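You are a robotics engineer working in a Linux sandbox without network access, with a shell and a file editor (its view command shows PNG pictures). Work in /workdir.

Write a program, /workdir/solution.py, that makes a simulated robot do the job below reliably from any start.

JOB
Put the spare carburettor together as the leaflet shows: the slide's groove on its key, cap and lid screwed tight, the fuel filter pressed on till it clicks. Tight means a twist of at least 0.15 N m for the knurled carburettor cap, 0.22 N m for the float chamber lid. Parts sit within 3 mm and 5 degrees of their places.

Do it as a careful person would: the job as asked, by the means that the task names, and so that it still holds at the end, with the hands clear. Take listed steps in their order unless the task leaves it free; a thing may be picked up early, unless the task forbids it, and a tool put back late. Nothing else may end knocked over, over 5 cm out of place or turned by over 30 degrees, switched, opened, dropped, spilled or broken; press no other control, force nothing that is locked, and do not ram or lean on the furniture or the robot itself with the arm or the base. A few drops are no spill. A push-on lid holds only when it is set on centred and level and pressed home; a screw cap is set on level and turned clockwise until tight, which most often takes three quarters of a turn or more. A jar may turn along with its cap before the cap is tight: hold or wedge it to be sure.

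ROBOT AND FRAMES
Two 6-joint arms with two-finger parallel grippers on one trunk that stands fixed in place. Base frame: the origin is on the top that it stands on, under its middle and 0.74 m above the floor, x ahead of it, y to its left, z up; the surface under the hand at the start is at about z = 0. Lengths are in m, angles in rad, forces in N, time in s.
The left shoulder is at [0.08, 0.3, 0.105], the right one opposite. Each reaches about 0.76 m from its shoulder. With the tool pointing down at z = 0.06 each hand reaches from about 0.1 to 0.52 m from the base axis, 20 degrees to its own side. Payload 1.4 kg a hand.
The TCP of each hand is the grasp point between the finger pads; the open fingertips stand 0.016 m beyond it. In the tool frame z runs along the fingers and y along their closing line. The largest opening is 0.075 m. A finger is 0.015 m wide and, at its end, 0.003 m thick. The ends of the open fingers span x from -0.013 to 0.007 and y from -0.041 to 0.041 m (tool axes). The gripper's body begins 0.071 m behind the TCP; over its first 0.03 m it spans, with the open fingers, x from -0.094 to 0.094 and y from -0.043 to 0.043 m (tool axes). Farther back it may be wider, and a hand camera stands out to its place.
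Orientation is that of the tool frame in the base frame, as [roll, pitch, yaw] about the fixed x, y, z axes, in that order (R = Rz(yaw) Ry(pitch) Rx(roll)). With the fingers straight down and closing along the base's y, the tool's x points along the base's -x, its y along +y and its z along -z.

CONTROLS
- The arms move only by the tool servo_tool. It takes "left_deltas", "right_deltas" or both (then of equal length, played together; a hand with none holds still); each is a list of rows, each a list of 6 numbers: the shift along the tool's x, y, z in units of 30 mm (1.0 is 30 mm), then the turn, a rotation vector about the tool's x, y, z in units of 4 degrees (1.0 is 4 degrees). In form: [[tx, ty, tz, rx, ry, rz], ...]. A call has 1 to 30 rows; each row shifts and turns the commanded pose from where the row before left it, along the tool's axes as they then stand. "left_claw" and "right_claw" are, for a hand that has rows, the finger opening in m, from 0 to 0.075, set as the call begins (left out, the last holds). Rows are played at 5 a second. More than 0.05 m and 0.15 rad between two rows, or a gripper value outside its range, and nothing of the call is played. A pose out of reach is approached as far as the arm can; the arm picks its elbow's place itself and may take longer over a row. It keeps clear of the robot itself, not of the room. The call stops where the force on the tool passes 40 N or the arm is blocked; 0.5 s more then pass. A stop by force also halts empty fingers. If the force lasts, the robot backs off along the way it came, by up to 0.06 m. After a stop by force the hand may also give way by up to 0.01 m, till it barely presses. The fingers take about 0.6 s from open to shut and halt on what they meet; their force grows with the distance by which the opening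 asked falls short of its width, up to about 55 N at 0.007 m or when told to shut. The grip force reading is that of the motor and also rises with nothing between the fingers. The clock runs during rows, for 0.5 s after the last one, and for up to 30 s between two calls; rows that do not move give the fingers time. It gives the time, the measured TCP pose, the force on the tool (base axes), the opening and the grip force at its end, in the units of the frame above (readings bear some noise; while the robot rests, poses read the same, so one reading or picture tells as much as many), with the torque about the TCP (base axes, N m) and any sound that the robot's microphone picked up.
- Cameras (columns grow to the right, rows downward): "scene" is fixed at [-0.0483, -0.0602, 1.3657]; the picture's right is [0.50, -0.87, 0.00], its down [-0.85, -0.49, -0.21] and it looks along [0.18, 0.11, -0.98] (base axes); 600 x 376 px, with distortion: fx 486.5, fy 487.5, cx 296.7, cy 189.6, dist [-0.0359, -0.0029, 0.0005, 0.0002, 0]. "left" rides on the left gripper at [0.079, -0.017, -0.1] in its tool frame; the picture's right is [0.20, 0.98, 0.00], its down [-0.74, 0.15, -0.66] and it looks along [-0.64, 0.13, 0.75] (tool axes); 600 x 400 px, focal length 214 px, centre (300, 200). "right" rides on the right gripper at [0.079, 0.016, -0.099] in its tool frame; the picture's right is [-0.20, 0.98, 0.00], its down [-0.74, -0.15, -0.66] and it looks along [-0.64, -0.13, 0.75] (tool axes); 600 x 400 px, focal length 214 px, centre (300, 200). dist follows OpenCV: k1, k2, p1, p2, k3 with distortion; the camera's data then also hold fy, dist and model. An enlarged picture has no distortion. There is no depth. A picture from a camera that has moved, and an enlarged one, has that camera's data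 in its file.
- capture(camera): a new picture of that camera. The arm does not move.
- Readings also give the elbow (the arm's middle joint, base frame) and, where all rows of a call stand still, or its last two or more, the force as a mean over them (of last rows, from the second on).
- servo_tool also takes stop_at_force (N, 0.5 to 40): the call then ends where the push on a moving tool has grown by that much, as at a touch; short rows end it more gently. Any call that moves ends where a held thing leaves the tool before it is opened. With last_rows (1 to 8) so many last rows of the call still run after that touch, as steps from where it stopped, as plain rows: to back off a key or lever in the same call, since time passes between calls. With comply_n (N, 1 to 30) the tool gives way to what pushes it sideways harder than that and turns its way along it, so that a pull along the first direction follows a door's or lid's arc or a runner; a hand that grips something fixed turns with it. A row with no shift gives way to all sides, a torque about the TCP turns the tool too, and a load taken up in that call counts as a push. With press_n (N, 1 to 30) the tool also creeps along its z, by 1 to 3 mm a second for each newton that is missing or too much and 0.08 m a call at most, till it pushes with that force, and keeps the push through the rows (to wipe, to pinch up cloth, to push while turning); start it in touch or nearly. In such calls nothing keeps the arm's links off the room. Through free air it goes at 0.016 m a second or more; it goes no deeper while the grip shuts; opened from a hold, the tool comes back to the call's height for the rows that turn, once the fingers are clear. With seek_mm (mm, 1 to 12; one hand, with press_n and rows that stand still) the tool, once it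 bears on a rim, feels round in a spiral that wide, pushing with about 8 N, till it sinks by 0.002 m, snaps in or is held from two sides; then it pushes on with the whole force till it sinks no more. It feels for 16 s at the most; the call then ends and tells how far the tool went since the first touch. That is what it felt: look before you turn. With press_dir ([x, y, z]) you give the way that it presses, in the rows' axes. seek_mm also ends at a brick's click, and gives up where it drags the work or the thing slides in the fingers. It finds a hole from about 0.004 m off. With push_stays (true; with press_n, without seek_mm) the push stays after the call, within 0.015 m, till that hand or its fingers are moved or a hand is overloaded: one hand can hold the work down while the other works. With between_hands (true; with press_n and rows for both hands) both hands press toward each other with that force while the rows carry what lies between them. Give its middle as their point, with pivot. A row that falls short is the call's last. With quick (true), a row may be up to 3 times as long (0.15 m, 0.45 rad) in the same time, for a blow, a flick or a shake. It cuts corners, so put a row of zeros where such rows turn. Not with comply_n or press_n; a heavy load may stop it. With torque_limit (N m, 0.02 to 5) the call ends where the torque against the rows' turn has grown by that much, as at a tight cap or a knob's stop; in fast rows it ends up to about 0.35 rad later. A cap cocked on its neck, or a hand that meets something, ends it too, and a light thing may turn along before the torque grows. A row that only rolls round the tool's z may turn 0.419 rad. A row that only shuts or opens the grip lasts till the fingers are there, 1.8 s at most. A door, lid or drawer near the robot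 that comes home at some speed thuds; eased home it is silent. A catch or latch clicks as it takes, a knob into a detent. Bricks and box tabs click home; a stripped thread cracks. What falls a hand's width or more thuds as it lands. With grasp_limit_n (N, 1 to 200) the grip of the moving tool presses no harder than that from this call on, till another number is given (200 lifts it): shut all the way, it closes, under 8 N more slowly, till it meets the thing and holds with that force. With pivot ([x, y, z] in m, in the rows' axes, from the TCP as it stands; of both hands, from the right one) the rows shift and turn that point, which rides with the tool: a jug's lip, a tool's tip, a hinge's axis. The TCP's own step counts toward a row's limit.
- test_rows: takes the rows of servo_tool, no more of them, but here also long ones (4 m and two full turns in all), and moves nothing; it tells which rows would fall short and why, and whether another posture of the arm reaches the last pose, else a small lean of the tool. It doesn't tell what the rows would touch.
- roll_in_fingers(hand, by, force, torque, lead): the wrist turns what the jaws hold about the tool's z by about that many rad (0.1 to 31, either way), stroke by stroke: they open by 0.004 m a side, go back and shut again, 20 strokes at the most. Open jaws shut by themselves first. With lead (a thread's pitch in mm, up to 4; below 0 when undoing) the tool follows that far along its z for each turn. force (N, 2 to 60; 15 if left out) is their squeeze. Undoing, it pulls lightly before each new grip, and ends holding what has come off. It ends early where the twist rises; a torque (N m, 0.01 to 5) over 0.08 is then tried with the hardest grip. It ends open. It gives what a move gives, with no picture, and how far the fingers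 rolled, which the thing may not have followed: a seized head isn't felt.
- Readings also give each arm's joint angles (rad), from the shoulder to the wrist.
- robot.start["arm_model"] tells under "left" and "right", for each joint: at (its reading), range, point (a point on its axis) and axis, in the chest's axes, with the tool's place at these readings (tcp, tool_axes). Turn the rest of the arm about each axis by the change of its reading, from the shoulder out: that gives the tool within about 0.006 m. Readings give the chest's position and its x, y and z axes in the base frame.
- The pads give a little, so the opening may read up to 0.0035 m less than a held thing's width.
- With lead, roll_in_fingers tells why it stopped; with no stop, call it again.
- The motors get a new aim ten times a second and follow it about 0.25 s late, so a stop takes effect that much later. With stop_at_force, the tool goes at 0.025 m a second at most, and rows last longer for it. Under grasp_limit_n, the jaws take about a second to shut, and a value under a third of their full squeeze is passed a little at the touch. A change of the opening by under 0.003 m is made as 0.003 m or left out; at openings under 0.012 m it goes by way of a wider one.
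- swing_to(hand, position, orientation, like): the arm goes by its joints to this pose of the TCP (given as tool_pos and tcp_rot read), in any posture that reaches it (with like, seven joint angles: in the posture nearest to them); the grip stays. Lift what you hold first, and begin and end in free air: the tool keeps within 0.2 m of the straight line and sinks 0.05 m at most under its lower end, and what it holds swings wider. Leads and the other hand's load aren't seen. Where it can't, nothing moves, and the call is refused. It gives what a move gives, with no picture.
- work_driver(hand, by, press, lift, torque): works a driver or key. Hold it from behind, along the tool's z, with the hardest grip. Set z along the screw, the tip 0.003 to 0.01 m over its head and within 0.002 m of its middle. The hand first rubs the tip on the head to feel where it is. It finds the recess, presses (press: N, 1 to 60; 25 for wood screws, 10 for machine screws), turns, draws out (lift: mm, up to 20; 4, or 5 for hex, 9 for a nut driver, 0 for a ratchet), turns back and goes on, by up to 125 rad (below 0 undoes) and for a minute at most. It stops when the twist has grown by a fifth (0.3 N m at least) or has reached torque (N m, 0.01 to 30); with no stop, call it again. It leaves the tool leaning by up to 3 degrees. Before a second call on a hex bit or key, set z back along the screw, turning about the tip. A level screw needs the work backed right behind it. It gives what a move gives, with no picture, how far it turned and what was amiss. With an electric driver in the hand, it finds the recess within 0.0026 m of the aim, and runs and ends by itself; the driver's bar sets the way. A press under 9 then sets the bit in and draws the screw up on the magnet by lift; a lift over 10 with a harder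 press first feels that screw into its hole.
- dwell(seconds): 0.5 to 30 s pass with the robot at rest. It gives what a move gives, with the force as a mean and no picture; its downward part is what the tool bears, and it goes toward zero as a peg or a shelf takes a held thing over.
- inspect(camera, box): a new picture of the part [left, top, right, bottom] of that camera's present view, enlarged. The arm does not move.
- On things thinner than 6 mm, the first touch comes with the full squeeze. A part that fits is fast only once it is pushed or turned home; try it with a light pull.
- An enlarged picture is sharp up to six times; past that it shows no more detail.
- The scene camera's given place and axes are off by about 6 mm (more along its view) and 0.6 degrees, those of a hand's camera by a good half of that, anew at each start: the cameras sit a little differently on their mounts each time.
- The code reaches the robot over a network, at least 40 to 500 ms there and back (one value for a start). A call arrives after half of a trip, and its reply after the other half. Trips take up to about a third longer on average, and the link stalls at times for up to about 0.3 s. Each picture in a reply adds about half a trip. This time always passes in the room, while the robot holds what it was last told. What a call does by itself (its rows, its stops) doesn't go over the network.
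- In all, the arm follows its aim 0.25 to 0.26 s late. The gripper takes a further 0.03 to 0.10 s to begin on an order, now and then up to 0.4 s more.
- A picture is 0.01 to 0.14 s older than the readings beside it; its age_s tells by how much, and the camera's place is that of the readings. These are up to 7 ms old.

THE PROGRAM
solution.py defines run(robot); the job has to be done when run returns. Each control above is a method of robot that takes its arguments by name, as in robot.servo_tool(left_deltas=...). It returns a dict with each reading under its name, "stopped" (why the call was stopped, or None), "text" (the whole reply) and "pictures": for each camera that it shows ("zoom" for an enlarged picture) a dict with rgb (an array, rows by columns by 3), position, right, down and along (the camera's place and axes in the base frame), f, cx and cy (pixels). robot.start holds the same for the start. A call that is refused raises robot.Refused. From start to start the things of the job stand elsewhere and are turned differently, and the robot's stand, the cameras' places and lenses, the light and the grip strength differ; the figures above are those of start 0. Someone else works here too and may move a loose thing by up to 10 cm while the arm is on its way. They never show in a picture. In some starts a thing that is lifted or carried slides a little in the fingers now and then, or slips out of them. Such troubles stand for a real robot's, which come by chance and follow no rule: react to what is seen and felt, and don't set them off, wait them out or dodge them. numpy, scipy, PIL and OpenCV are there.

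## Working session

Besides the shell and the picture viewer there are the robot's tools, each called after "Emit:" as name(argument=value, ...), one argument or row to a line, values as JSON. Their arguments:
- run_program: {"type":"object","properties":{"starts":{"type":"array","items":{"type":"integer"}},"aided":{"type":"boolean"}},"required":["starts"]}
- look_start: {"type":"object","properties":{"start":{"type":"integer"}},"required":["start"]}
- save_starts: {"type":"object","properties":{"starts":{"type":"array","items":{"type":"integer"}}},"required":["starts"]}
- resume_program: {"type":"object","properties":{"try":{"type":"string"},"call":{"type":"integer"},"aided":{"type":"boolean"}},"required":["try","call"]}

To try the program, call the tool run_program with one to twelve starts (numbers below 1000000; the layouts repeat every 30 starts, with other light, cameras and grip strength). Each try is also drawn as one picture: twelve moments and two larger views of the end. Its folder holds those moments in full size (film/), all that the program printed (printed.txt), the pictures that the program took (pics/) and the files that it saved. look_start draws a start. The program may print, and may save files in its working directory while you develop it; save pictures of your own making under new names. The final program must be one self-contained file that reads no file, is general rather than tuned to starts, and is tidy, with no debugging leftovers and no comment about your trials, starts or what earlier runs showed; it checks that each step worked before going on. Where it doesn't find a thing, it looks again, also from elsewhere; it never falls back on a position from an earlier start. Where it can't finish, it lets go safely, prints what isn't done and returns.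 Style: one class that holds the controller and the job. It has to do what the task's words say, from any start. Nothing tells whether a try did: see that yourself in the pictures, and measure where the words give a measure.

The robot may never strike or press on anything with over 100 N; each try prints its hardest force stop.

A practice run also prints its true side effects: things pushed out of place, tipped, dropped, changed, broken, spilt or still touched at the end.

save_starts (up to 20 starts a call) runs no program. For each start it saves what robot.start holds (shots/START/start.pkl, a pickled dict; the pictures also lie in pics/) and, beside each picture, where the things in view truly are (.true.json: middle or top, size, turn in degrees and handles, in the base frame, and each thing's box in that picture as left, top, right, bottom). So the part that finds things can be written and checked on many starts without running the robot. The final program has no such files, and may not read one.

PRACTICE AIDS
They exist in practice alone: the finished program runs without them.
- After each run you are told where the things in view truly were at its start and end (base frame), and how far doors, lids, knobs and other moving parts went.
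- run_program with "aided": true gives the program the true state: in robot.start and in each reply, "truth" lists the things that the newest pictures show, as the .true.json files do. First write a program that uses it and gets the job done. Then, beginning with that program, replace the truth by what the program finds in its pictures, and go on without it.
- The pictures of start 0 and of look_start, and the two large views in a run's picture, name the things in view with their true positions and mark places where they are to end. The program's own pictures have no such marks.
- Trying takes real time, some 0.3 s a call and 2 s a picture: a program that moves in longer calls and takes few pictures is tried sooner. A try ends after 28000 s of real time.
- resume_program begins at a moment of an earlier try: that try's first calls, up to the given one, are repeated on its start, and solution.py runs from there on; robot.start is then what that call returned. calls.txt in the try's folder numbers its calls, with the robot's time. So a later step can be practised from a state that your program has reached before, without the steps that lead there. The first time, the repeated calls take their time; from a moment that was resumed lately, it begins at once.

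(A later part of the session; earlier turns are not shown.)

```bash
cd /workdir && cat src/k_core.py src/l_plan.py
```

```text
class Trouble(Exception):
    """Something that keeps the job from going on."""


class Assembler:
    """The controller of both arms, what they know of the table, and the job."""

    HANDS = {'left': 1, 'right': -1}

    def __init__(self, robot):
        self.robot, self.state = robot, robot.start
        self.arms = {}
        for hand in self.HANDS:
            arm = build_arm(robot.start['arm_model'][hand], robot.start['chest position'])
            picture = robot.start['pictures'][hand]
            camera = pose(1000 * np.array(picture['position']),
                          np.array([picture[k] for k in ('right', 'down', 'along')]).T)
            arm.update(mount=from_six(to_six(inv(self.reading(hand)) @ camera)),
                       aim=self.reading(hand), sightings=[], snags=[], load=None)
            self.arms[hand] = arm
        self.body, self.fitted, self.active, self.last_seen = None, [], None, {}
        self.things = {'leaflet': (shift(385, 40), join((shift(0, -150), LEAFLET), (shift(0, 150), LEAFLET)))}

    # -------------------------------------------------------------- readings

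    def reading(self, hand):
        return pose(1000 * np.array(self.state[hand + '_tool_pos']),
                    Rotation.from_euler('xyz', self.state[hand + '_tcp_rot']).as_matrix())

    def angles(self, hand):
        return angles_of(self.arms[hand], self.reading(hand))

    def tool(self, hand):
        """Where the tool truly is, as far as the arm's errors are known."""
        return tool_at(self.arms[hand], self.angles(hand), self.arms[hand]['errors'])

    def gap(self, hand):
        return 1000 * self.state[hand + '_finger_gap']

    def squeeze(self, hand):
        return self.state[hand + '_finger_force']

    # -------------------------------------------------------------- moving

    def play(self, hand, way, wait=1, gap=None, **options):
        """Sends the tool through the poses, given as read; False if it didn't get through."""
        arm = self.arms[hand]
        way = np.concatenate([[arm['aim']], np.reshape(way, (-1, 4, 4))])
        way = np.concatenate([way[:1]] + [steps(A, B, 45, 0.145) for A, B in chain(way)] + [way[-1:]] * wait)
        rows = (to_six(inv(way[:-1]) @ way[1:]) / np.repeat([30, 4 * DEG], 3)).round(5).tolist()
        if gap is not None:
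            options[hand + '_claw'] = float(np.clip(gap, 0, 75)) / 1000
        for first in range(0, len(rows), 30):
            self.state = self.robot.servo_tool(**{hand + '_deltas': rows[first:first + 30]}, **options)
            if 'out of reach' in self.state['text']:
                arm['snags'].append(angles_of(arm, way[-1]))
            if self.state['stopped'] or 'out of reach' in self.state['text']:
                arm['aim'] = self.reading(hand)
                return False
        arm['aim'] = way[-1]
        return True

    def follow(self, hand, way, **options):
        """Takes the tool through the true poses."""
        arm = self.arms[hand]
        return self.play(hand, tool_at(arm, solve(arm, way)), **options)

    def line(self, hand, goal, step=15.0, **options):
        """Takes the tool straight to the true pose, by that many mm a row."""
        self.arms[hand]['aim'] = self.reading(hand)
        return self.follow(hand, steps(self.tool(hand), goal, step, step / 200), **options)

    def set_gap(self, hand, gap, **options):
        self.play(hand, [], wait=4, gap=gap, **options)

    def obstacles(self, hand, without=()):
        """What this hand has to keep clear of, but the table and its own arm; the other arm is parked."""
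        pieces = [item for name, item in self.things.items() if name not in without]
        pieces.append((shift(*np.mean([base_of(arm)[:2, 3] for arm in self.arms.values()], 0)), POLE))
        for other, arm in self.arms.items():
            pieces.append((shift(*base_of(arm)[:2, 3]), ARM_BASE))
            if other != hand:
                q = self.parked(other)
                P = np.vstack([place(tool_at(arm, q, arm['errors']), gripper_points(75)), *upper_arm(arm, q)])
                ways = unit(corners((-1, 0, 1), (-1, 0, 1), (-1, 0, 1)))
                pieces.append((shift(), shape(hulls=[P[(P @ ways.T).argmax(0)] + 25 * ways])))
        return join(*pieces)

    def room(self, hand, q, points, solid, floor=0.0):
        """Clearance of the arm and of these points of the tool at each set of joint angles."""
        arm = self.arms[hand]
        tool = tool_at(arm, q, arm['errors'])
        P = place(tool, points)
        wrist = place(tool @ inv(arm['tip']) @ turn(X, -q[..., 5]) @ turn(Z, -q[..., 4]), WRIST)
        shoulder, elbow = (joint[..., None, :] for joint in upper_arm(arm, q))
        along = np.clip(((P - shoulder) * (elbow - shoulder)).sum(-1) / arm['links'][2, 0] ** 2, 0, 1)
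        own = norm(P - shoulder - along[..., None] * (elbow - shoulder), axis=-1).min(-1) - 38
        return np.min([own, P[..., 2].min(-1) - floor, clearance(solid, np.concatenate([P, wrist], -2)),
                       clearance(solid, elbow) - 60], 0)

    def carried_points(self, hand):
        points, load = gripper_points(self.gap(hand)), self.arms[hand]['load']
        return points if load is None else np.vstack([points, place(load['grip'], load['points'])])

    def route(self, hand, start, goal):
        """Joint angles, row by row, of a way through free air, high over the table; None if there is none."""
        arm, points, solid = self.arms[hand], self.carried_points(hand), self.obstacles(hand)
        stops = []
        for q in (start, goal):
            stops += [q + (0, *lift, 0, 0) for lift in ((-.15, 0, 0), (-.3, 0, 0), (-.5, .3, .1), (-.7, .3, .2))]
            stops += [solve(arm, move @ tool_at(arm, q, arm['errors'])) for move in shift(z=np.array([25, 60]))]
            stops += [np.r_[q[0], self.parked(hand)[1:5], roll] for roll in (start[5], goal[5])]
        stops = np.vstack([start, goal, np.clip(stops, arm['limits'][:, 0] + 0.03, arm['limits'][:, 1] - 0.03)])
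        least = np.full(len(stops), 3.0)
        least[:2] = np.minimum(3, self.room(hand, stops[:2], points, solid) - 0.5)
        costs = np.floor(norm((stops[:, None] - stops) / (.05, .05, .06, .1, .1, .13), axis=2)) + 1
        legs = {}
        while True:
            total, onward = dijkstra(costs.T, indices=1, return_predecessors=True)
            if total[0] == np.inf:
                return None
            path = [0]
            while path[-1] != 1:
                path.append(onward[path[-1]])
            fresh = [leg for leg in chain(path) if leg not in legs]
            if not fresh:
                return np.vstack([legs[leg] for leg in chain(path)])
            for i, j in fresh:
                way = legs[i, j] = np.linspace(stops[i], stops[j], int(costs[i, j]) + 1)[1:]
                room = self.room(hand, way, points, solid)
                height = place(tool_at(arm, way, arm['errors']), points)[..., 2].min(-1)
                costs[i, j] += (np.maximum(25 - room, 0) ** 2).sum() / 20 + np.maximum(65 - height, 0).sum() / 4
                if room.min() < min(least[i], least[j]):
                    costs[i, j] = np.inf

    def travel(self, hand, goal):
        """Goes to the joint angles through free air; False if the arm doesn't get there."""
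        arm = self.arms[hand]
        way = self.route(hand, self.angles(hand), goal)
        if way is None:
            self.debug('NO ROUTE')
        arm['aim'] = self.reading(hand)
        there = way is not None and self.play(hand, tool_at(arm, way), wait=2)
        if not there and 'left the tool' not in self.state['text']:
            arm['snags'].append(goal)
        return there

    def parked(self, hand):
        arm = self.arms[hand]
        return solve(arm, shift(*base_of(arm)[:2, 3]) @ turn(Z, 0.3 * self.HANDS[hand])
                     @ shift(250, 0, 200) @ turn(Y, -0.3) @ DOWN)

    def park(self, hand):
        for _ in range(3):
            if np.abs(self.angles(hand) - self.parked(hand)).max() < 0.1 or self.travel(hand, self.parked(hand)):
                return
            self.line(hand, shift(z=20) @ self.tool(hand), 5)
        raise Trouble(f'the {hand} arm finds no way back')

    def make_way(self, hand):
        """Parks the other arm."""
        self.active = hand
        self.park('right' if hand == 'left' else 'left')

    def feasible(self, hand, goals, gap, least, floor=0.0, without=(), slack=0.04):
        """Joint angles for the tool poses, and which of them can be taken with that clearance."""
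        q = solve(self.arms[hand], goals)
        good = joint_room(self.arms[hand], q) > slack
        good[good] = self.room(hand, q[good], gripper_points(gap), self.obstacles(hand, without), floor) > least
        return q, good

    # -------------------------------------------------------------- seeing

    def view(self, hand, points=None, margin=0.0, box=None):
        """A picture of the hand's camera, enlarged to the points if any are given."""
        arm = self.arms[hand]
        camera = self.tool(hand) @ arm['mount']
        if points is not None:
            whole = self.robot.start['pictures'][hand]
            uv = project(dict(camera=camera, f=whole['f'], centre=np.array([300, 200])), points)
            margin *= whole['f'] / norm(points.mean(0) - camera[:3, 3])
            half = np.clip(((np.ptp(uv, axis=0) / 2 + margin) / (3, 2)).max(), 17, 100)
            half = round(half) * np.array([3, 2])
            middle = np.clip(((uv.min(0) + uv.max(0)) / 2).round(), half, (600, 400) - half)
            box = np.r_[middle - half, middle + half]
        if box is None:
            picture = self.robot.capture(camera=hand)['pictures'][hand]
        else:
            picture = self.robot.inspect(camera=hand, box=[int(b) for b in box])['pictures']['zoom']
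        return make_view(picture, camera, join((self.tool(hand), gripper_cover(self.gap(hand)))))

    def find_mount(self, hand):
        """Corrects the camera's place on the hand by the fingers' outlines at three openings."""
        arm = self.arms[hand]
        views, edges = [], []
        for gap, box in ((74, (195, 135, 405, 275)), (35, (237, 140, 363, 224)), (6, (246, 140, 354, 212))):
            self.set_gap(hand, gap)
            views.append(dict(self.view(hand, box=box), camera=arm['mount'], cover=shape()))
            edges.append(finger_edges(self.gap(hand)))
        guesses = [shift(x * 0.75, y, x * 0.65) for x, y in zip(*grid((-5, 0, 5), (-4, 0, 4)))]
        fits = [fit_edges(views, edges, T, (2, 1.5, 1, .6, .4, .3), (4, 4, 4, .004, .004, .004)) for T in guesses]
        T, score = max(fits, key=lambda fit: fit[1])
        arm['mount'] = inv(T) @ arm['mount']
        return score

    def note_sighting(self, hand, seen, known):
        """Adds a sighting of a thing whose pose is known, and fits the arm's errors anew."""
        arm = self.arms[hand]
        seen = inv(self.tool(hand)) @ seen
        spread = np.repeat([0.3, 0.0014], 3) * max(1, norm(seen[:3, 3] - arm['mount'][:3, 3]) / 180) ** 2
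        arm['sightings'].append((self.angles(hand), seen, known, spread))
        arm['errors'] = fit_errors(arm, arm['sightings'])

    def framed(self, hand, tools, points, border):
        """From which of the tool poses the camera has all the points in its picture."""
        Q = place(inv(tools @ self.arms[hand]['mount']), points)
        uv = Q[..., :2] / np.maximum(Q[..., 2:], 1) * self.robot.start['pictures'][hand]['f']
        behind_fingers = uv[..., 1] > np.abs(uv[..., 0]) - 20 - border
        return ((np.abs(uv) < np.array([300, 200]) - border).all(-1) & ~behind_fingers).all(-1)

    def set_body(self, T):
        """Takes note of where the body stands, with the parts that are in it so far."""
        self.body = shift(*T[:2, 3]) @ turn(Z, np.arctan2(T[1, 0], T[0, 0]))
        self.things['body'] = (self.body, join((shift(), BODY), *((seat_of(n), PARTS[n]['shape']) for n in self.fitted)))

    def sight_body(self, hand, guess):
        """Finds the body by its colours, then by its edges; gives the best guess of its pose."""
        sightings = len(self.arms[hand]['sightings'])
        view = self.view(hand, place(guess, np.vstack([PLATE, (0, 30, 94)])), 10 if sightings > 2 else 40)
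        starts, pixels = [guess] if sightings else [], plate_pixels(view, guess[:3, 3])
        if pixels is not None:
            rough = [guess]
            if self.body is None:
                middle, size, angle = cv2.minAreaRect(np.float32(ground(view, pixels, 9)[:, :2]))
                yaw = angle * DEG + PI / 2 * (size[0] > size[1])
                rough = [shift(*middle) @ turn(Z, yaw + half) for half in (0, PI)]
                guess = shift(*middle)
            starts += [fit_edges([mask_view(view, pixels)], PLATE_RIM, T, (30, 20, 12, 8, 5, 3, 2),
                                 (10, 10, 10, .02, .02, .1), 4)[0] for T in rough]
        fits = [fit_edges([view], BODY, start, (3, 2.5, 2, 1.5, 1, 1, .6, .5, .4)) for start in starts]
        T, score = max(fits, key=lambda fit: fit[1], default=(guess, 0.0))
        self.debug('body', view, BODY, T, score, to_six(inv(guess) @ T) * [1, 1, 1, 57, 57, 57], np.array([f[1] for f in fits]))
        if score < 0.48:
            return guess
        if self.body is None:
            self.set_body(T)
            self.things['walls'] = (self.body, WALLS)
        self.note_sighting(hand, T @ shift(z=60), self.body @ shift(z=60))
        return self.body

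    def calibrate(self, hand):
        """Learns the arm's errors by looking at the carburettor body from many postures."""
        arm = self.arms[hand]
        guess = shift(215, 25) if self.body is None else self.body
        yaw, lean, side, back, height = grid(np.arange(-180, 180, 15) * DEG, np.arange(-20, 31, 10) * DEG,
                                             np.array([-20, 0, 20]) * DEG, (0, 30, 60), (90, 130, 170))
        tried = np.zeros((0, 6))
        while len(arm['sightings']) < 9 and len(tried) < 18:
            bearing = np.arctan2(*(guess[:3, 3] - arm['links'][0])[1::-1])
            goals = (shift(*guess[:2, 3], 40) @ turn(Z, bearing + yaw) @ turn(Y, -lean) @ turn(X, side)
                     @ shift(-back, 0, height) @ DOWN)
            fresh = len(arm['sightings']) < 3
            keep = self.framed(hand, goals, place(guess, np.vstack([PLATE, (0, 30, 75)])), 18 if fresh else 4)
            q, good = self.feasible(hand, goals[keep], 0, 25, 90 if self.body is not None else 125, slack=0.06)
            novelty = norm((q[:, None] - tried) * (1, 2, 2, 2, 1.5, 0.7), axis=2).min(1, initial=9)
            if not arm['sightings']:
                novelty = np.minimum(novelty, 0.5) + (height / 300 - np.abs(side) - 0.3 * np.abs(yaw))[keep]
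            if not good.any():
                break
            tried = np.vstack([tried, q[np.where(good, novelty, -np.inf).argmax()]])
            if self.travel(hand, tried[-1]):
                guess = self.sight_body(hand, guess)
        if len(arm['sightings']) < 4:
            raise Trouble(f'the {hand} camera does not find the carburettor body')

    def look_at(self, hand, point, reach, floor, way=0.0):
        """Takes the camera to where it has the point before the fingers, about reach mm off.

        way: how far the view should come from the side rather than from the arm's base.
        """
        yaw, lean, far = grid(np.arange(-180, 180, 15) * DEG, np.arange(-10, 46, 5) * DEG, (0.8, 1, 1.2))
        bearing = np.arctan2(*(point - self.arms[hand]['links'][0])[1::-1])
        goals = pose(point) @ turn(Z, bearing + yaw) @ turn(Y, -lean) @ shift(-5, 0, reach * far) @ DOWN
        q, good = self.feasible(hand, goals, self.gap(hand), 15, floor)
        cost = 0.3 * np.abs(wrap(yaw - way)) + np.abs(lean) + np.abs(far - 1)
        return any(self.travel(hand, q[k]) for k in np.flatnonzero(good)[np.argsort(cost[good])][:3])

    def look_down(self, hand, point, sides=Z[None], elsewhere=False):
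        """Takes the camera close over the point, as nearly in one of these directions from it as it can."""
        yaw, lean, back, height = grid(YAWS[::2], np.arange(-20, 21, 10) * DEG, (0, 20, 40, 60), (30, 50))
        goals = pose(point) @ turn(Z, yaw) @ turn(Y, lean) @ shift(back, 0, height) @ DOWN
        q, good = self.feasible(hand, goals, self.gap(hand), 8)
        good &= self.framed(hand, goals, point + corners((-20, 20), (-20, 20), (0,)), 5)
        eye = unit((goals @ self.arms[hand]['mount'])[:, :3, 3] - point)
        far = norm(q - self.angles(hand), axis=1)
        cost = np.maximum(np.arccos((eye @ sides.T).max(1)), 17 * DEG) + (np.abs(far - 1.2) / 4 if elsewhere else far / 20)
        return any(self.travel(hand, q[k]) for k in np.flatnonzero(good)[np.argsort(cost[good])][:3])

    # -------------------------------------------------------------- planning

    def ease(self, hand, name, tools, stages, spare):
        """How easily the tool takes each pose, 1 at best; minus infinity where it cannot.

        A stage is a rise, a way back along the fingers, the openings and the clearance needed there.
        spare: mm of clearance to have on top of that, with some play in the joints to match.
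        """
        arm, solid = self.arms[hand], self.obstacles(hand, (name,))
        merit = np.full(len(tools), 1.0)
        for rise, back, gaps, least in stages:
            some = np.flatnonzero(merit > 0)
            q = solve(arm, shift(z=rise) @ tools[some] @ shift(z=-back))
            merit[some] = np.minimum(merit[some], (joint_room(arm, q) - 0.03 * (1 + spare)) / 0.3)
            for snag in arm['snags']:
                merit[some[norm(q - snag, axis=1) < 0.3]] = 0
            q, some = q[merit[some] > 0], some[merit[some] > 0]
            room = self.room(hand, q, np.vstack([gripper_points(gap) for gap in gaps]), solid) - least - spare
            merit[some] = np.minimum(merit[some], np.minimum(room, 0.5 + room / 8))
        return np.where(merit > 0, merit - 0.03 / np.maximum(merit, 0.01) - tilt_of(tools @ DOWN), -np.inf)

    def pick_ease(self, hand, name, tools, spare=1.2, margin=8):
        """How easily the part is taken or laid down with these tool poses; the arm's own side is best."""
        width = PARTS[name]['width']
        gap = min(75, width + margin)
        stages = (0, 0, (gap, width), 0), (0, BACK, (gap,), 2), (LIFT, 0, (gap,), 2)
        across = np.maximum(-self.HANDS[hand] * tools[:, 1, 3] - 100, 0)
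        return self.ease(hand, name, tools, stages, spare) - across / 300

    def seat_ease(self, hand, name, grasps, spare=1.0):
        """How easily the part is put in with these grasps, and the height for letting it go."""
        part = PARTS[name]
        merits = []
        for drop in part['drops']:
            gaps = (part['width'], part['width'] + 8)
            stages = (0, 0, gaps, 0), (max(part['mouth'] + 10 - drop, 22), 0, gaps, 2)
            merits.append(self.ease(hand, name, self.body @ seat_of(name, drop) @ grasps, stages, spare)
                          - (drop - part['drops'][0]) / 8)
        return np.max(merits, 0), np.array(part['drops'])[np.argmax(merits, 0)]

    def grasp_table(self, name, T=None):
        """The merit of each hand and grasp for the part resting at T, or else for putting it in."""
        grasps = grasps_of(name)
        tools = (self.body if T is None else T) @ grasps
        askew = 0.05 if T is None or tilt_of(T) > 0.7 else np.sin(tilt_of(T)) + 0.05
        some = (-tools[..., 2, 2] > np.cos(66 * DEG)) & (np.abs(tools[..., 2, 1]) < askew)
        table = np.full((2, *some.shape), -np.inf)
        for k, hand in enumerate(self.HANDS):
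            table[k, some] = (self.seat_ease(hand, name, grasps[some])[0] if T is None
                              else self.pick_ease(hand, name, tools[some]))
        return table - np.resize(DEPTHS, table.shape[-1]) / 20

    def free_spots(self, name):
        """A few places on the table or on a board, with room about them and within easy reach."""
        P = corners(np.arange(160, 461, 20), np.arange(-480, 481, 20), (0,))
        boards = [hand + ' board' for hand in self.HANDS if hand + ' board' in self.things]
        room = clearance(self.obstacles(None, (name, *boards)), P[:, None] + 12 * Z)
        for board in boards:
            inside = ((95, 100) - np.abs(place(inv(self.things[board][0]), P)[:, :2])).min(1)
            room = np.minimum(room, np.abs(inside) + 15 * (inside > 0))
            P[inside > 0, 2] = 9
        spots = []
        for arm in self.arms.values():
            merit = np.minimum(room, 70) - np.abs(norm(P[:, :2] - base_of(arm)[:2, 3], axis=1) - 290) / 5 - np.abs(P[:, 1]) / 20
            merit[room < PARTS[name]['radius'] + 25] = -np.inf
            for _ in range(3):
                if merit.max() > -np.inf:
                    spots.append(P[merit.argmax()])
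                    merit[norm(P - spots[-1], axis=1) < 90] = -np.inf
        return spots

    def plan(self, name):
        """The hand and grasp for the part, and where to lay it down if it can't go in from where it is; or None."""
        T, thing = self.things[name]
        upright = tilt_of(T) < 0.7
        keyed = name == 'slide' and upright
        poses = [T if upright else levelled(T)]
        if name == 'spring' and not upright:
            poses.append(levelled(reversed_of(name, T)))
        starts = np.array([self.grasp_table(name, T) for T in poses])

        def spun(table):
            return table if keyed else table.max(-3, keepdims=True)

        final = spun(self.grasp_table(name))
        merit, rest = starts + final - (np.inf if name == 'slide' and not upright else 0), None
        ways = [resting(name, 0, yaw) for yaw in YAWS[::9 if keyed else 36] if name not in ('needle', 'filter')]
        ways += [resting(name, PI / 2, yaw) for yaw in YAWS[::2] if name != 'washer' and not keyed]
        rests = [pose(spot) @ way for spot in self.free_spots(name) for way in ways] if merit.max() < -2.5 else []
        if rests:
            tables = np.array([spun(self.grasp_table(name, T)) for T in rests])
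            worth = np.array([(table + final).max() if name != 'slide' or tilt_of(T) < 0.7 else -np.inf
                              for T, table in zip(rests, tables)])
            onward = np.array([((table + tables).reshape(len(rests), -1).max(1) + worth).max() for table in tables])
            worth = np.maximum(worth, onward - 3) - 1
            k = np.argmax([(starts + table).max() for table in tables] + worth)
            if (starts + tables[k]).max() + worth[k] > merit.max():
                merit, rest = starts + tables[k] + worth[k], rests[k]
        if merit.max() == -np.inf:
            self.debug('NO PLAN')
            return None
        start, hand, *grasp = np.unravel_index(merit.argmax(), merit.shape)
        self.debug('plan', None, None, None, name, list(self.HANDS)[hand], np.degrees([YAWS[grasp[0]], LEANS[grasp[1]]]), grasp[2], merit.max(), starts[(start, hand, *grasp)], None if rest is None else (rest[:3, 3], rest[:3, 2]))
        self.things[name] = (poses[start], thing)
        return list(self.HANDS)[hand], grasps_of(name)[tuple(grasp)], rest
```

```bash
cd /workdir && cat src/l_find.py src/e_find.py; cat devtail.py; cat x9.py; cat lg.sh; cat sh.py
```

```text
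    # -------------------------------------------------------------- finding

    def lookout(self, hand, reach, bearing):
        """A point on the table at that distance from the arm's base; the bearing in degrees grows outward."""
        base = shift(*base_of(self.arms[hand])[:2, 3])
        return place(base @ turn(Z, self.HANDS[hand] * bearing * DEG), [reach * X])[0]

    def overlook(self, hand, point, way=0.0):
        """Takes the hand, with shut fingers, high over the point."""
        self.make_way(hand)
        if self.gap(hand) > 3:
            self.set_gap(hand, 0)
        return self.look_at(hand, point, 170, 90, way)

    def find_furniture(self):
        """Finds the two boards with their stands, and the leaflet."""
        views = []
        for lookouts in ((250, -45), (290, 0), (250, 40)), ((380, -40), (380, 15), (170, 0)):
            for hand in sorted(self.HANDS, key=lambda hand: hand != self.active):
                views += [self.view(hand) for spot in lookouts if self.overlook(hand, self.lookout(hand, *spot))]
            solid = join(self.things['body'], self.things['walls'])
            boards, leaflet = find_boards(views, solid), find_leaflet(views, solid, self.body[0, 3] + 140)
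            if leaflet is not None:
                self.things['leaflet'] = (leaflet, LEAFLET)
            self.debug('furniture', None, None, None, len(views), [to_six(T)[[0, 1, 5]] * (1, 1, 57) for T in boards + [leaflet] if T is not None])
            if len(boards) == 2 and leaflet is not None:
                break
        for view in views:
            self.debug('wide', view)
        if len(boards) < 2:
            raise Trouble('the two parts boards are not to be seen')
        for hand, T in zip(self.HANDS, boards):
            self.things[hand + ' board'], self.things[hand + ' stands'] = (T, BOARD), (T, STANDS[hand])

    def flats(self):
        """The tops that a part may rest on: their poses and half sizes."""
        left, right = (self.things[hand + ' board'][0] for hand in self.HANDS)
        return [(left @ shift(z=9), (95, 100)), (right @ shift(z=9), (95, 100)),
                (right @ WASHER_STAND, (32, 14)), (self.body @ shift(z=12), (61, 81.5))]

    def missing(self):
        return [name for name in PARTS if name not in self.things and name not in self.fitted]

    def middle(self, name):
        return place(self.things[name][0], [PARTS[name]['length'] / 2 * Z])[0]

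    def identify(self, hand, spot, names, least=0.46):
        """Takes note of the one of these parts that shows at the spot, if any does."""
        view = behind(self.view(hand, spot[None], 48), self.things['body'])
        fits = [(*recognise(view, name, spot, self.flats()), name) for name in names]
        fits = [(T, score, name) for T, score, name in fits if colour_share(view, name, T) > 0.45]
        T, score, name = max(fits, key=lambda fit: fit[1], default=(None, 0.0, None))
        self.debug('spot', view, name and PARTS[name]['shape'], T, score, name, spot, T is not None and tilt_of(T) / DEG)
        if score > least:
            self.things[name] = (oriented(view, T) if name == 'slide' else T, PARTS[name]['shape'])

    def scan(self, hand):
        """Takes note of the missing parts that the camera sees from where it is."""
        view = self.view(hand, box=(90, 0, 510, 280))
        self.debug('survey', view)
        shown = open_table(view, self.obstacles(hand, ('right stands',)))
        seen = list(place(self.body, np.linspace((-51, -35, 13), (-51, 35, 13), 5)))
        for name in PARTS:
            for spot in spots_of(view, shown, name)[:5] if name in self.missing() and name != 'needle' else ():
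                known = seen + [self.middle(other) for other in PARTS if other in self.things]
                clear = clearance(join(self.things['walls']), spot[None]) > 40
                if clear and name in self.missing() and norm((np.array(known) - spot)[:, :2], axis=1).min() > 18:
                    seen.append(spot)
                    self.identify(hand, spot, [n for n in BRASS if n not in self.fitted] if name in BRASS else [name])

    def examine(self, name, elsewhere):
        """Looks at the part from above to be sure how it lies; if it isn't there, it is forgotten."""
        spot = self.last_seen[name] = self.middle(name)
        hand = 'left' if spot[1] > self.body[1, 3] else 'right'
        if self.things[name][0][2, 3] > 45 or name == 'needle' and tilt_of(self.things[name][0]) < 0.3:
            return True
        self.make_way(hand)
        self.set_gap(hand, 0)
        axis = self.things[name][0][:3, 2]
        sides = unit(np.array([Z + axis, Z - axis])) if name == 'slide' and abs(axis[2]) < 0.5 else Z[None]
        if self.look_down(hand, np.r_[spot[:2], 45], sides, elsewhere) or self.look_at(hand, spot, 90, 55):
            del self.things[name]
            self.identify(hand, spot, [name], 0.36)
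        return name in self.things

    def search(self, names):
        """Looks over the table until these parts are found, first where they were last seen; False if not."""
        for way in (0.0, 0.9, -0.9):
            stops = [(hand, self.lookout(hand, *spot)) for hand in self.HANDS for spot in LOOKOUTS]
            while stops:
                wanted = [name for name in names if name not in self.things]
                if not wanted:
                    return True
                name = wanted[0]
                hand = 'left' if PARTS[name]['site'] is TOWER else 'right'
                if name in self.last_seen:
                    stops.sort(key=lambda stop: norm(stop[1] - self.last_seen[name]))
                else:
                    stops.sort(key=lambda stop: stop[0] != hand)
                hand, point = stops.pop(0)
                if self.overlook(hand, point, way):
                    self.scan(hand)
        return all(name in self.things for name in names)


# ------------------------------------------------------------------ finding things

def open_table(view, solid):
    """Which pixels show the table, not too far off and not hidden by the gripper or the solid."""
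    height, width = view['rgb'].shape[:2]
    v, u = grid(np.arange(2, height, 4), np.arange(2, width, 4))
    P, eye = ground(view, np.c_[u, v], 16), view['camera'][:3, 3]
    shown = (norm(P - eye, axis=1) < 2.1 * eye[2]) & ~hidden(join((shift(), view['cover']), (shift(), solid)), P, eye, -3)
    return cv2.resize(np.uint8(shown).reshape(height // 4, -1), (width, height), interpolation=cv2.INTER_NEAREST) > 0


def find_boards(views, solid):
    """The poses of the two wooden boards, the left one first."""
    xs, ys = np.arange(0, 640, 4.0), np.arange(-640, 640, 4.0)
    cells = corners(xs, ys, (9,)).reshape(len(xs), len(ys), 3)
    votes, looks = np.zeros((2, *cells.shape[:2]), np.float32)
    for view in views:
        red, blue = hues(view)
        shown = np.pad(open_table(view, solid)[1:-1, 1:-1], 1)
        uv = project(view, cells)
        votes += sample(np.float32(shown * np.where(red - blue > 0.3, 1, -1)), uv)
        looks += sample(np.float32(shown), uv)
    wood, found = votes / np.maximum(looks, 1), []
    about = corners(np.arange(-140, 141, 4), np.arange(-140, 141, 4), (0,))
    yaws = np.arange(-45, 46, 3) * DEG
    stamps = [(np.abs(place(turn(Z, -yaw), about)[:, :2]) < (95, 100)).all(1).reshape(71, 71) for yaw in yaws]
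    merit = np.array([cv2.filter2D(wood, -1, np.float32(stamp / stamp.sum()), borderType=cv2.BORDER_CONSTANT)
                      for stamp in stamps])
    for _ in range(2):
        k, i, j = np.unravel_index(merit.argmax(), merit.shape)
        if merit[k, i, j] > 0.4:
            T = shift(xs[i], ys[j]) @ turn(Z, yaws[k])
            found.append(fit_edges(views, BOARD, T, (4, 3, 2, 1.5), (5, 5, .01, 1e-4, 1e-4, .05), 4)[0])
        merit[:, norm(cells - cells[i, j], axis=2) < 170] = 0
    return sorted(found, key=lambda T: -T[1, 3])


def find_leaflet(views, solid, beyond):
    """The leaflet's pose, by its white margins, or None; its foot stands past that x."""
    slope = np.array([0.5, 0, 0.866])
    foot = np.outer(np.linspace(-200, 200, 21), Y) + 2 * Z
    sides = [np.outer(np.linspace(10, 90, 5), slope) + side * 210 * Y for side in (1, -1)]
    inner = np.vstack([foot + 5 * slope, sides[0] - 5 * Y, sides[1] + 5 * Y])
    outer = np.vstack([foot - 7 * X, sides[0] + 7 * Y, sides[1] - 7 * Y])
    x, y, yaw = grid(np.arange(beyond, beyond + 200, 4), np.arange(-200, 330, 6), np.arange(-18, 19, 2) * DEG)
    poses = (shift(x, y) @ turn(Z, yaw)).astype(np.float32)
    points = [place(poses, P).reshape(-1, 19 * len(P), 3) for P in (inner, outer)]
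    steps, looks = 0, 0
    for view in views:
        light = np.log(view['rgb'][..., 2] + 0.03)
        light[~np.pad(open_table(view, solid)[1:-1, 1:-1], 1)] = np.nan
        step = np.subtract(*(sample(light, project(view, P)) for P in points)).reshape(len(poses), -1)
        steps, looks = steps + np.nan_to_num(np.clip(step, -0.3, 0.3)), looks + np.isfinite(step)
    merit = (steps / np.maximum(looks, 1)).mean(1) / 0.3
    return poses[merit.argmax()].astype(float) if merit.max() > 0.35 else None


def colour_mask(view, name):
    """The pixels that have the colour by which the part is found."""
    red, blue = hues(view)
    if name == 'spring':
        return (blue + red / 2 > 0.17) & (blue - red > 0.4)
    if name == 'washer':
        return (red > 0.3) & (red + blue > 0.15)
    if name == 'filter':
        light = np.log(view['rgb'][..., 2] + 0.03)
        small = np.uint8(60 * (cv2.resize(light, None, fx=0.25, fy=0.25, interpolation=cv2.INTER_AREA) + 3.6))
        around = cv2.resize(cv2.medianBlur(small, 21), light.shape[::-1]) / 60 - 3.6
        return (light - around > 0.25) & (np.abs(red) + np.abs(blue) < 0.3)
    return (blue < -0.55) & (red + blue < -0.3)


def spring_view(view, near):
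    """The view with nothing in it but the outline of the spring, if that shows near the point."""
    size = view['f'] / norm(near - view['camera'][:3, 3])
    mask = cv2.morphologyEx(np.uint8(colour_mask(view, 'spring')), cv2.MORPH_CLOSE, np.ones((int(1.5 * size) | 1,) * 2))
    found = [p for p in patches(mask, 12 * size ** 2) if norm(p - project(view, near), axis=1).min() < 14 * size]
    return dict(mask_view(view, np.vstack(found) if found else [(0, 0)]), spring=True)


def spots_of(view, shown, name):
    """Places where a patch of the part's colour shows, the largest patch first."""
    mask = cv2.morphologyEx(np.uint8(colour_mask(view, name) & shown), cv2.MORPH_CLOSE, np.ones((5, 5)))
    spots = []
    for pixels in patches(mask, 12):
        middle = ground(view, (pixels.min(0) + pixels.max(0)) / 2, 15)[0]
        size = view['f'] / norm(middle - view['camera'][:3, 3])
        if len(pixels) > PARTS[name]['patch'] * size ** 2 and np.ptp(pixels, axis=0).max() < 100 * size:
            spots.append(middle)
    return spots


def oriented(view, T):
    """The slide's pose, with its open end and its groove where the view shows them."""
    thing, eye = PARTS['slide']['shape'], view['camera'][:3, 3]
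    facing = max((T, reversed_of('slide', T)), key=lambda T: T[:3, 2] @ (eye - T[:3, 3]))
    if unit(place(inv(reversed_of('slide', facing)), [eye])[0])[2] < -0.25:
        facing = fit_edges([view], thing, facing, (.7, .5, .4), (1, 1, 1, .02, .02, .02), 0.6)[0]
        T = facing if match(view, BORE, facing, 0.6, 0.5) > 0.35 else reversed_of('slide', facing)
    if tilt_of(T) > 0.7:
        return T
    return max(T @ turn(Z, np.arange(0, 360, 2) * DEG), key=lambda T: match(view, NOTCH, T, 0.4, 0.3))


def support(flats, point):
    """Height of the highest of the flat things under the point; a flat is a pose and its half sizes."""
    return max([0.0] + [T[2, 3] for T, half in flats if (np.abs(place(inv(T), [point])[0, :2]) < half).all()])


def bedded(name, T, eye, flats):
    """The part's pose, moved along the line of sight until it rests on what is under it."""
    for _ in range(2):
        P = place(T, hull_points(PARTS[name]['shape']))
        low = P[:, 2].min()
        foot = np.average(P, 0, np.exp((low - P[:, 2]) / 1.5))
        T = pose((foot - eye) * (support(flats, foot) - low) / (foot - eye)[2]) @ T
    return T


def recognise(view, name, spot, flats):
    """The part's pose near the spot that best explains the view, and its score.

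    It may stand, lie on its side, or lean on an edge that is near.
    """
    part, eye, level = PARTS[name], view['camera'][:3, 3], support(flats, spot)
    thing, loose = part['shape'], 0.01 if name == 'spring' else 0.1
    kinds = [((0,), (0,), 0)] * (name != 'needle') + [((90,), range(0, 360, 12), 0)] * (name != 'washer')
    if part['radius'] > 15 and np.ptp([support(flats, spot + P) for P in ring(part['radius'] + 10, 0, 8)]) > 0:
        kinds.append(((12, 24), range(0, 360, 30), 0.05))
    if name == 'spring':
        view = spring_view(view, spot)
    fits = [(pose(spot), 0.0)]
    for tilts, headings, doubt in kinds:
        ways = [resting(name, tilt * DEG, heading * DEG) for tilt, heading in zip(*grid(tilts, headings))]
        heights = [level + place(way, [part['length'] / 2 * Z])[0, 2] for way in ways]
        guesses = [shift(*ground(view, project(view, spot), z)[0, :2], level) @ way for z, way in zip(heights, ways)]
        for T in slide_about(view, thing, np.array(guesses), 18, max(0.6, norm(spot - eye) / view['f']))[:4]:
            for sigmas in ((1.5, 1, .7), (.7, .5, .4)):
                T, score = fit_part(view, thing, bedded(name, T, eye, flats), sigmas, (4, 4, 1, loose, loose, .3))
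            fits.append((T, score * min(1, 0.3 + in_sight(view, place(T, hull_points(thing))).mean()) - doubt))
    return max(fits, key=lambda fit: fit[1])


def colour_share(view, name, T):
    """How much of the part's middle shows its own colour."""
    red, blue = hues(view)
    grey = np.abs(red) + np.abs(blue) < 0.3
    mask = colour_mask(view, name) if name in ('slide', 'spring', 'float', 'washer') else grey
    _, inner, outer, bottom, top = max(PARTS[name]['shape']['tubes'], key=lambda tube: tube[2] * (tube[4] - tube[3]))
    P = np.vstack([ring(outer - 1.8, z) for z in np.linspace(bottom + 1, top - 1, 4)])
    return sample(np.float32(mask), project(view, place(T, P))[None]).mean()


# ---- development only
import pickle, time as _time
np.set_printoptions(precision=2, suppress=True, linewidth=200)
LOG=[]; CALLS=[0]; BUDGET=[1100]
def pack(view):
    return dict(jpg=cv2.imencode('.png',(view['rgb']*255+.5).astype(np.uint8))[1],**{k:v for k,v in view.items() if k not in('rgb','soft')})
def _debug(self,tag,view=None,thing=None,T=None,*rest):
    print('%5.0f #%d'%(self.state['time_s'],CALLS[0]),tag,*['%.2f'%r if isinstance(r,float) else r for r in rest])
    if view is not None:
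        LOG.append(dict(tag=tag,view=pack(view),thing=thing,T=T,rest=rest,t=self.state['time_s'],truth=dict(TRUTH),body=self.body,tools={h:self.tool(h) for h in self.arms},gaps={h:self.gap(h) for h in self.arms}))
Assembler.debug=_debug
TRUTH={}
def watch(robot):
    def wrapped(f,name):
        def g(**kw):
            if CALLS[0]>BUDGET[0]: raise RuntimeError('call budget')
            r=f(**kw); CALLS[0]+=1
            if 'heard' in r['text']: print('   HEARD #%d'%CALLS[0],[l for l in r['text'].split('\n') if 'heard' in l])
            for t in r.get('truth') or []: TRUTH[t['name']]=t
            if r.get('stopped') or 'out of reach' in r['text']: print('   !',name,r.get('stopped'),[l for l in r['text'].split('\n') if 'reach' in l])
            return r
        return g
    class R: pass
    w=R(); w.start=robot.start; w.Refused=robot.Refused
    for t in robot.start.get('truth') or []: TRUTH[t['name']]=t
    for n in('servo_tool','capture','inspect','dwell','roll_in_fingers','test_rows','swing_to'): setattr(w,n,wrapped(getattr(robot,n),n))
    return w
def dump(a):
    pickle.dump(dict(log=LOG,arms=a.arms,body=a.body,truth=TRUTH,things=a.things,extra={k:v for k,v in a.__dict__.items() if k not in('robot','state','arms','body','things')}),open('log.pkl','wb'))
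SHORT=dict(slide='throttle slide',needle='jet needle',spring='slide spring',cap='knurled carburettor cap',float='brass float',washer='red fibre washer',lid='float chamber lid',filter='fuel filter')
def restore(a,path):
    D=pickle.load(open(path,'rb')); a.body=D['body']; a.things=D['things']; a.__dict__.update(D['extra'])
    a.arms=D['arms']
    for h in a.arms: a.arms[h]['aim']=a.reading(h); a.arms[h].setdefault('snags',[])
def true_pose(a,n):
    t=TRUTH[n]; c=np.array(TRUTH['spare carburettor']['centre'])*[1000,1000,0]
    return a.body@pose(np.array(t['centre'])*1000-c)@turn(Z,(t['yaw']+90)*DEG),t
def from_truth(a,only=None):
    flat=lambda T:shift(z=-T[2,3])@T
    a.things['leaflet']=(flat(true_pose(a,'carburettor leaflet')[0])@shift(-100),LEAFLET)
    for h,n in(('left','slide parts board'),('right','float parts board')): a.things[h+' board']=(flat(true_pose(a,n)[0]),BOARD); a.things[h+' stands']=(flat(true_pose(a,n)[0]),STANDS[h])
    for k,n in SHORT.items():
        if n in TRUTH and k not in a.fitted and only in(None,k):
            T,t=true_pose(a,n)
            if t['tilt']>80: T=T@turn(Z,-PI/2)@turn(Y,PI/2)
            a.things[k]=(T@shift(z=-PARTS[k]['length']/2),PARTS[k]['shape'])
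    if 'needle' not in a.things and 'needle' not in a.fitted and only is None: a.things['needle']=(a.things['left board'][0]@NEEDLE_STAND,PARTS['needle']['shape'])
def tell(a,k):
    t=TRUTH.get(SHORT[k]); c=np.array(TRUTH['spare carburettor']['centre'])*[1000,1000,0]
    if t: print('   TRUE',k,np.array(t['centre'])*1000-c,'yaw',t['yaw'],'tilt',t['tilt'],t['foot_top_z'],{x:t[x] for x in t if x not in('name','centre','size','yaw','tilt','foot_top_z','box')})
def state(a,h,tag=''):
    s=a.state; print('   %s %.0f'%(tag,s['time_s']),h,'tool',place(inv(a.body),[a.tool(h)[:3,3]])[0],'lag',(a.arms[h]['aim']-a.reading(h))[:3,3],'F',s[h+'_force'],s.get(h+'_mean force'),'T',s[h+'_wrist_torque'],'gap %.1f'%a.gap(h),s[h+'_finger_force'],[l for l in s['text'].split('\n') if 'sound' in l or 'heard' in l])
def resumed(robot,run,s):
    st=pickle.load(open(f'/workdir/shots/{s}/start.pkl','rb')); w=watch(robot); now=w.start; w.start=st
    a=Assembler(w); a.state=now; p=f'/workdir/runs/{run:03d}_start{s}/log.pkl'; restore(a,p)
    for k,v in pickle.load(open(p,'rb'))['truth'].items(): TRUTH.setdefault(k,v)
    return a

Assembler.state_line=lambda a,h,tag:state(a,h,tag)
def _soft(a,name,height):
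    print('CHECK FAILED',name,height); tell(a,name); t=TRUTH.get(SHORT[name]); return False
Assembler.soft_check=_soft
def truth_search(a,name):
    h=a.active or 'left'; a.set_gap(h,0); a.park(h)
    TRUTH.pop(SHORT[name],None)
    a.robot.capture(camera='scene')
    for h in a.HANDS:
        if SHORT[name] not in TRUTH: a.view(h)
    if SHORT[name] not in TRUTH: raise Trouble('no truth for '+name)
    from_truth(a,name); print('FROM TRUTH',name); tell(a,name)
if not hasattr(Assembler,'search'): Assembler.search=truth_search
def press_line(a,h,force,off):
    arm=a.arms[h]; q=a.angles(h); T=tool_at(arm,q); M=tool_at(arm,q+1e-4*np.eye(6))
    J=np.c_[(M[:,:3,3]-T[:3,3])/1000,to_six(M@inv(T))[:,3:]]/1e-4
    F=a.state.get(h+'_mean force') or a.state[h+'_force']
    print('   press %d'%force,'off',to_six(off)*[1,1,1,57,57,57],'F',F,'dq',((angles_of(arm,arm['aim'])-q)*1000).round(),'tau',-J@np.r_[a.state[h+'_force'],a.state[h+'_wrist_torque']])
Assembler.press_line=press_line

import sys,traceback,contextlib
def guarded(a,f,tail=6):
    with open('out.txt','w') as o, contextlib.redirect_stdout(o):
        try: f()
        except Exception: print(traceback.format_exc()[-700:])
    dump(a); L=open('out.txt').read().strip().split('\n')
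    print(a.fitted,*[l[:150] for l in L[-tail:] if tail],sep='\n')
def resumed2(robot,run,s,after,call=0):
    st=pickle.load(open(f'/workdir/shots/{s}/start.pkl','rb')); w=watch(robot); now=w.start; w.start=st; CALLS[0]=call
    a=Assembler(w); a.state=now; p=f'/workdir/runs/{run:03d}_start{s}/after_{after}.pkl'; restore(a,p)
    for k,v in pickle.load(open(p,'rb'))['truth'].items(): TRUTH.setdefault(k,v)
    return a
def checkpoint(a,n):
    print('CHECKPOINT',n,CALLS[0])
    pickle.dump(dict(log=[],arms=a.arms,body=a.body,truth=TRUTH,things=a.things,extra={k:v for k,v in a.__dict__.items() if k not in('robot','state','arms','body','things')}),open(f'after_{n}.pkl','wb'))
def errs(a):
    o=[]
    for k,n in SHORT.items():
        if k in a.things and n in TRUTH:
            T=a.things[k][0]; P,t=true_pose(a,n); e=place(T,[PARTS[k]['length']/2*Z])[0]-P[:3,3]
            if norm(e)>5 or abs(tilt_of(T)/DEG-t['tilt'])>5: o.append('%s %s tilt %.0f/%.0f'%(k,e.round(),tilt_of(T)/DEG,t['tilt']))
    for k,n,dx in(('left board','slide parts board',0),('right board','float parts board',0),('leaflet','carburettor leaflet',92)):
        if k in a.things and n in TRUTH:
            e=to_six(inv(true_pose(a,n)[0])@a.things[k][0]@shift(dx))[[0,1,5]]*(1,1,57)
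            if np.abs(e).max()>5: o.append('%s %s'%(k,e.round()))
    print('ERRS',CALLS[0],o)
def start_no():
    import os,re
    m=re.search(r'start(\d+)',os.getcwd())
    return int(m.group(1)) if m else None
def start_match(robot):
    for s in range(20):
        st=pickle.load(open(f'/workdir/shots/{s}/start.pkl','rb'))
        if np.allclose(st['pictures']['scene']['position'],robot.start['pictures']['scene']['position'],atol=1e-4): return s
def quick(robot,run=27):
    """fresh start with the calibration of an earlier run on the same start"""
    s=start_match(robot); a=Assembler(watch(robot)); restore(a,f'/workdir/runs/{run:03d}_start{s}/after_prepare.pkl')
    for h in a.HANDS: a.park(h)
    return a,s
def run(robot):
    a=Assembler(watch(robot))
    def f():
        try:
            try: a.prepare()
            finally: errs(a)
            checkpoint(a,'prepare'); del LOG[:]
            for n in PARTS:
                print('=======',n); a.fit(n); tell(a,n); checkpoint(a,n)
        except Trouble as e: print('TROUBLE',e)
        a.clear_away()
    guarded(a,f,2)
#!/bin/bash
# lg.sh RUN START PART [head]
awk -v p="======= $3" '/^=======/{on=($0==p)} on' /workdir/runs/$(printf %03d $1)_start$2/out.txt | grep -v -E " (settle|scores|wide|survey|steer)" | cut -c1-${W:-190} | head -${4:-60}
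from dv import *
n=int(sys.argv[1]); s=None if len(sys.argv)<3 or sys.argv[2]=='-' else int(sys.argv[2]); L=load(n,s)['log']
sel=sys.argv[3] if len(sys.argv)>3 else ':'
if sel[0] in '-:0123456789[': L=eval('L[%s]'%sel) if ':' in sel else [L[i] for i in eval(sel+',')]
else: L=[e for e in L if any(k in e['tag'] for k in sel.split(','))]
if len(sys.argv)>4: L=eval('L[%s]'%sys.argv[4])
cols=min(len(L),4 if len(L)>6 else 3); show(L,cols=cols,scale=.62 if cols==4 else .8,r=.8); print(len(L))
```

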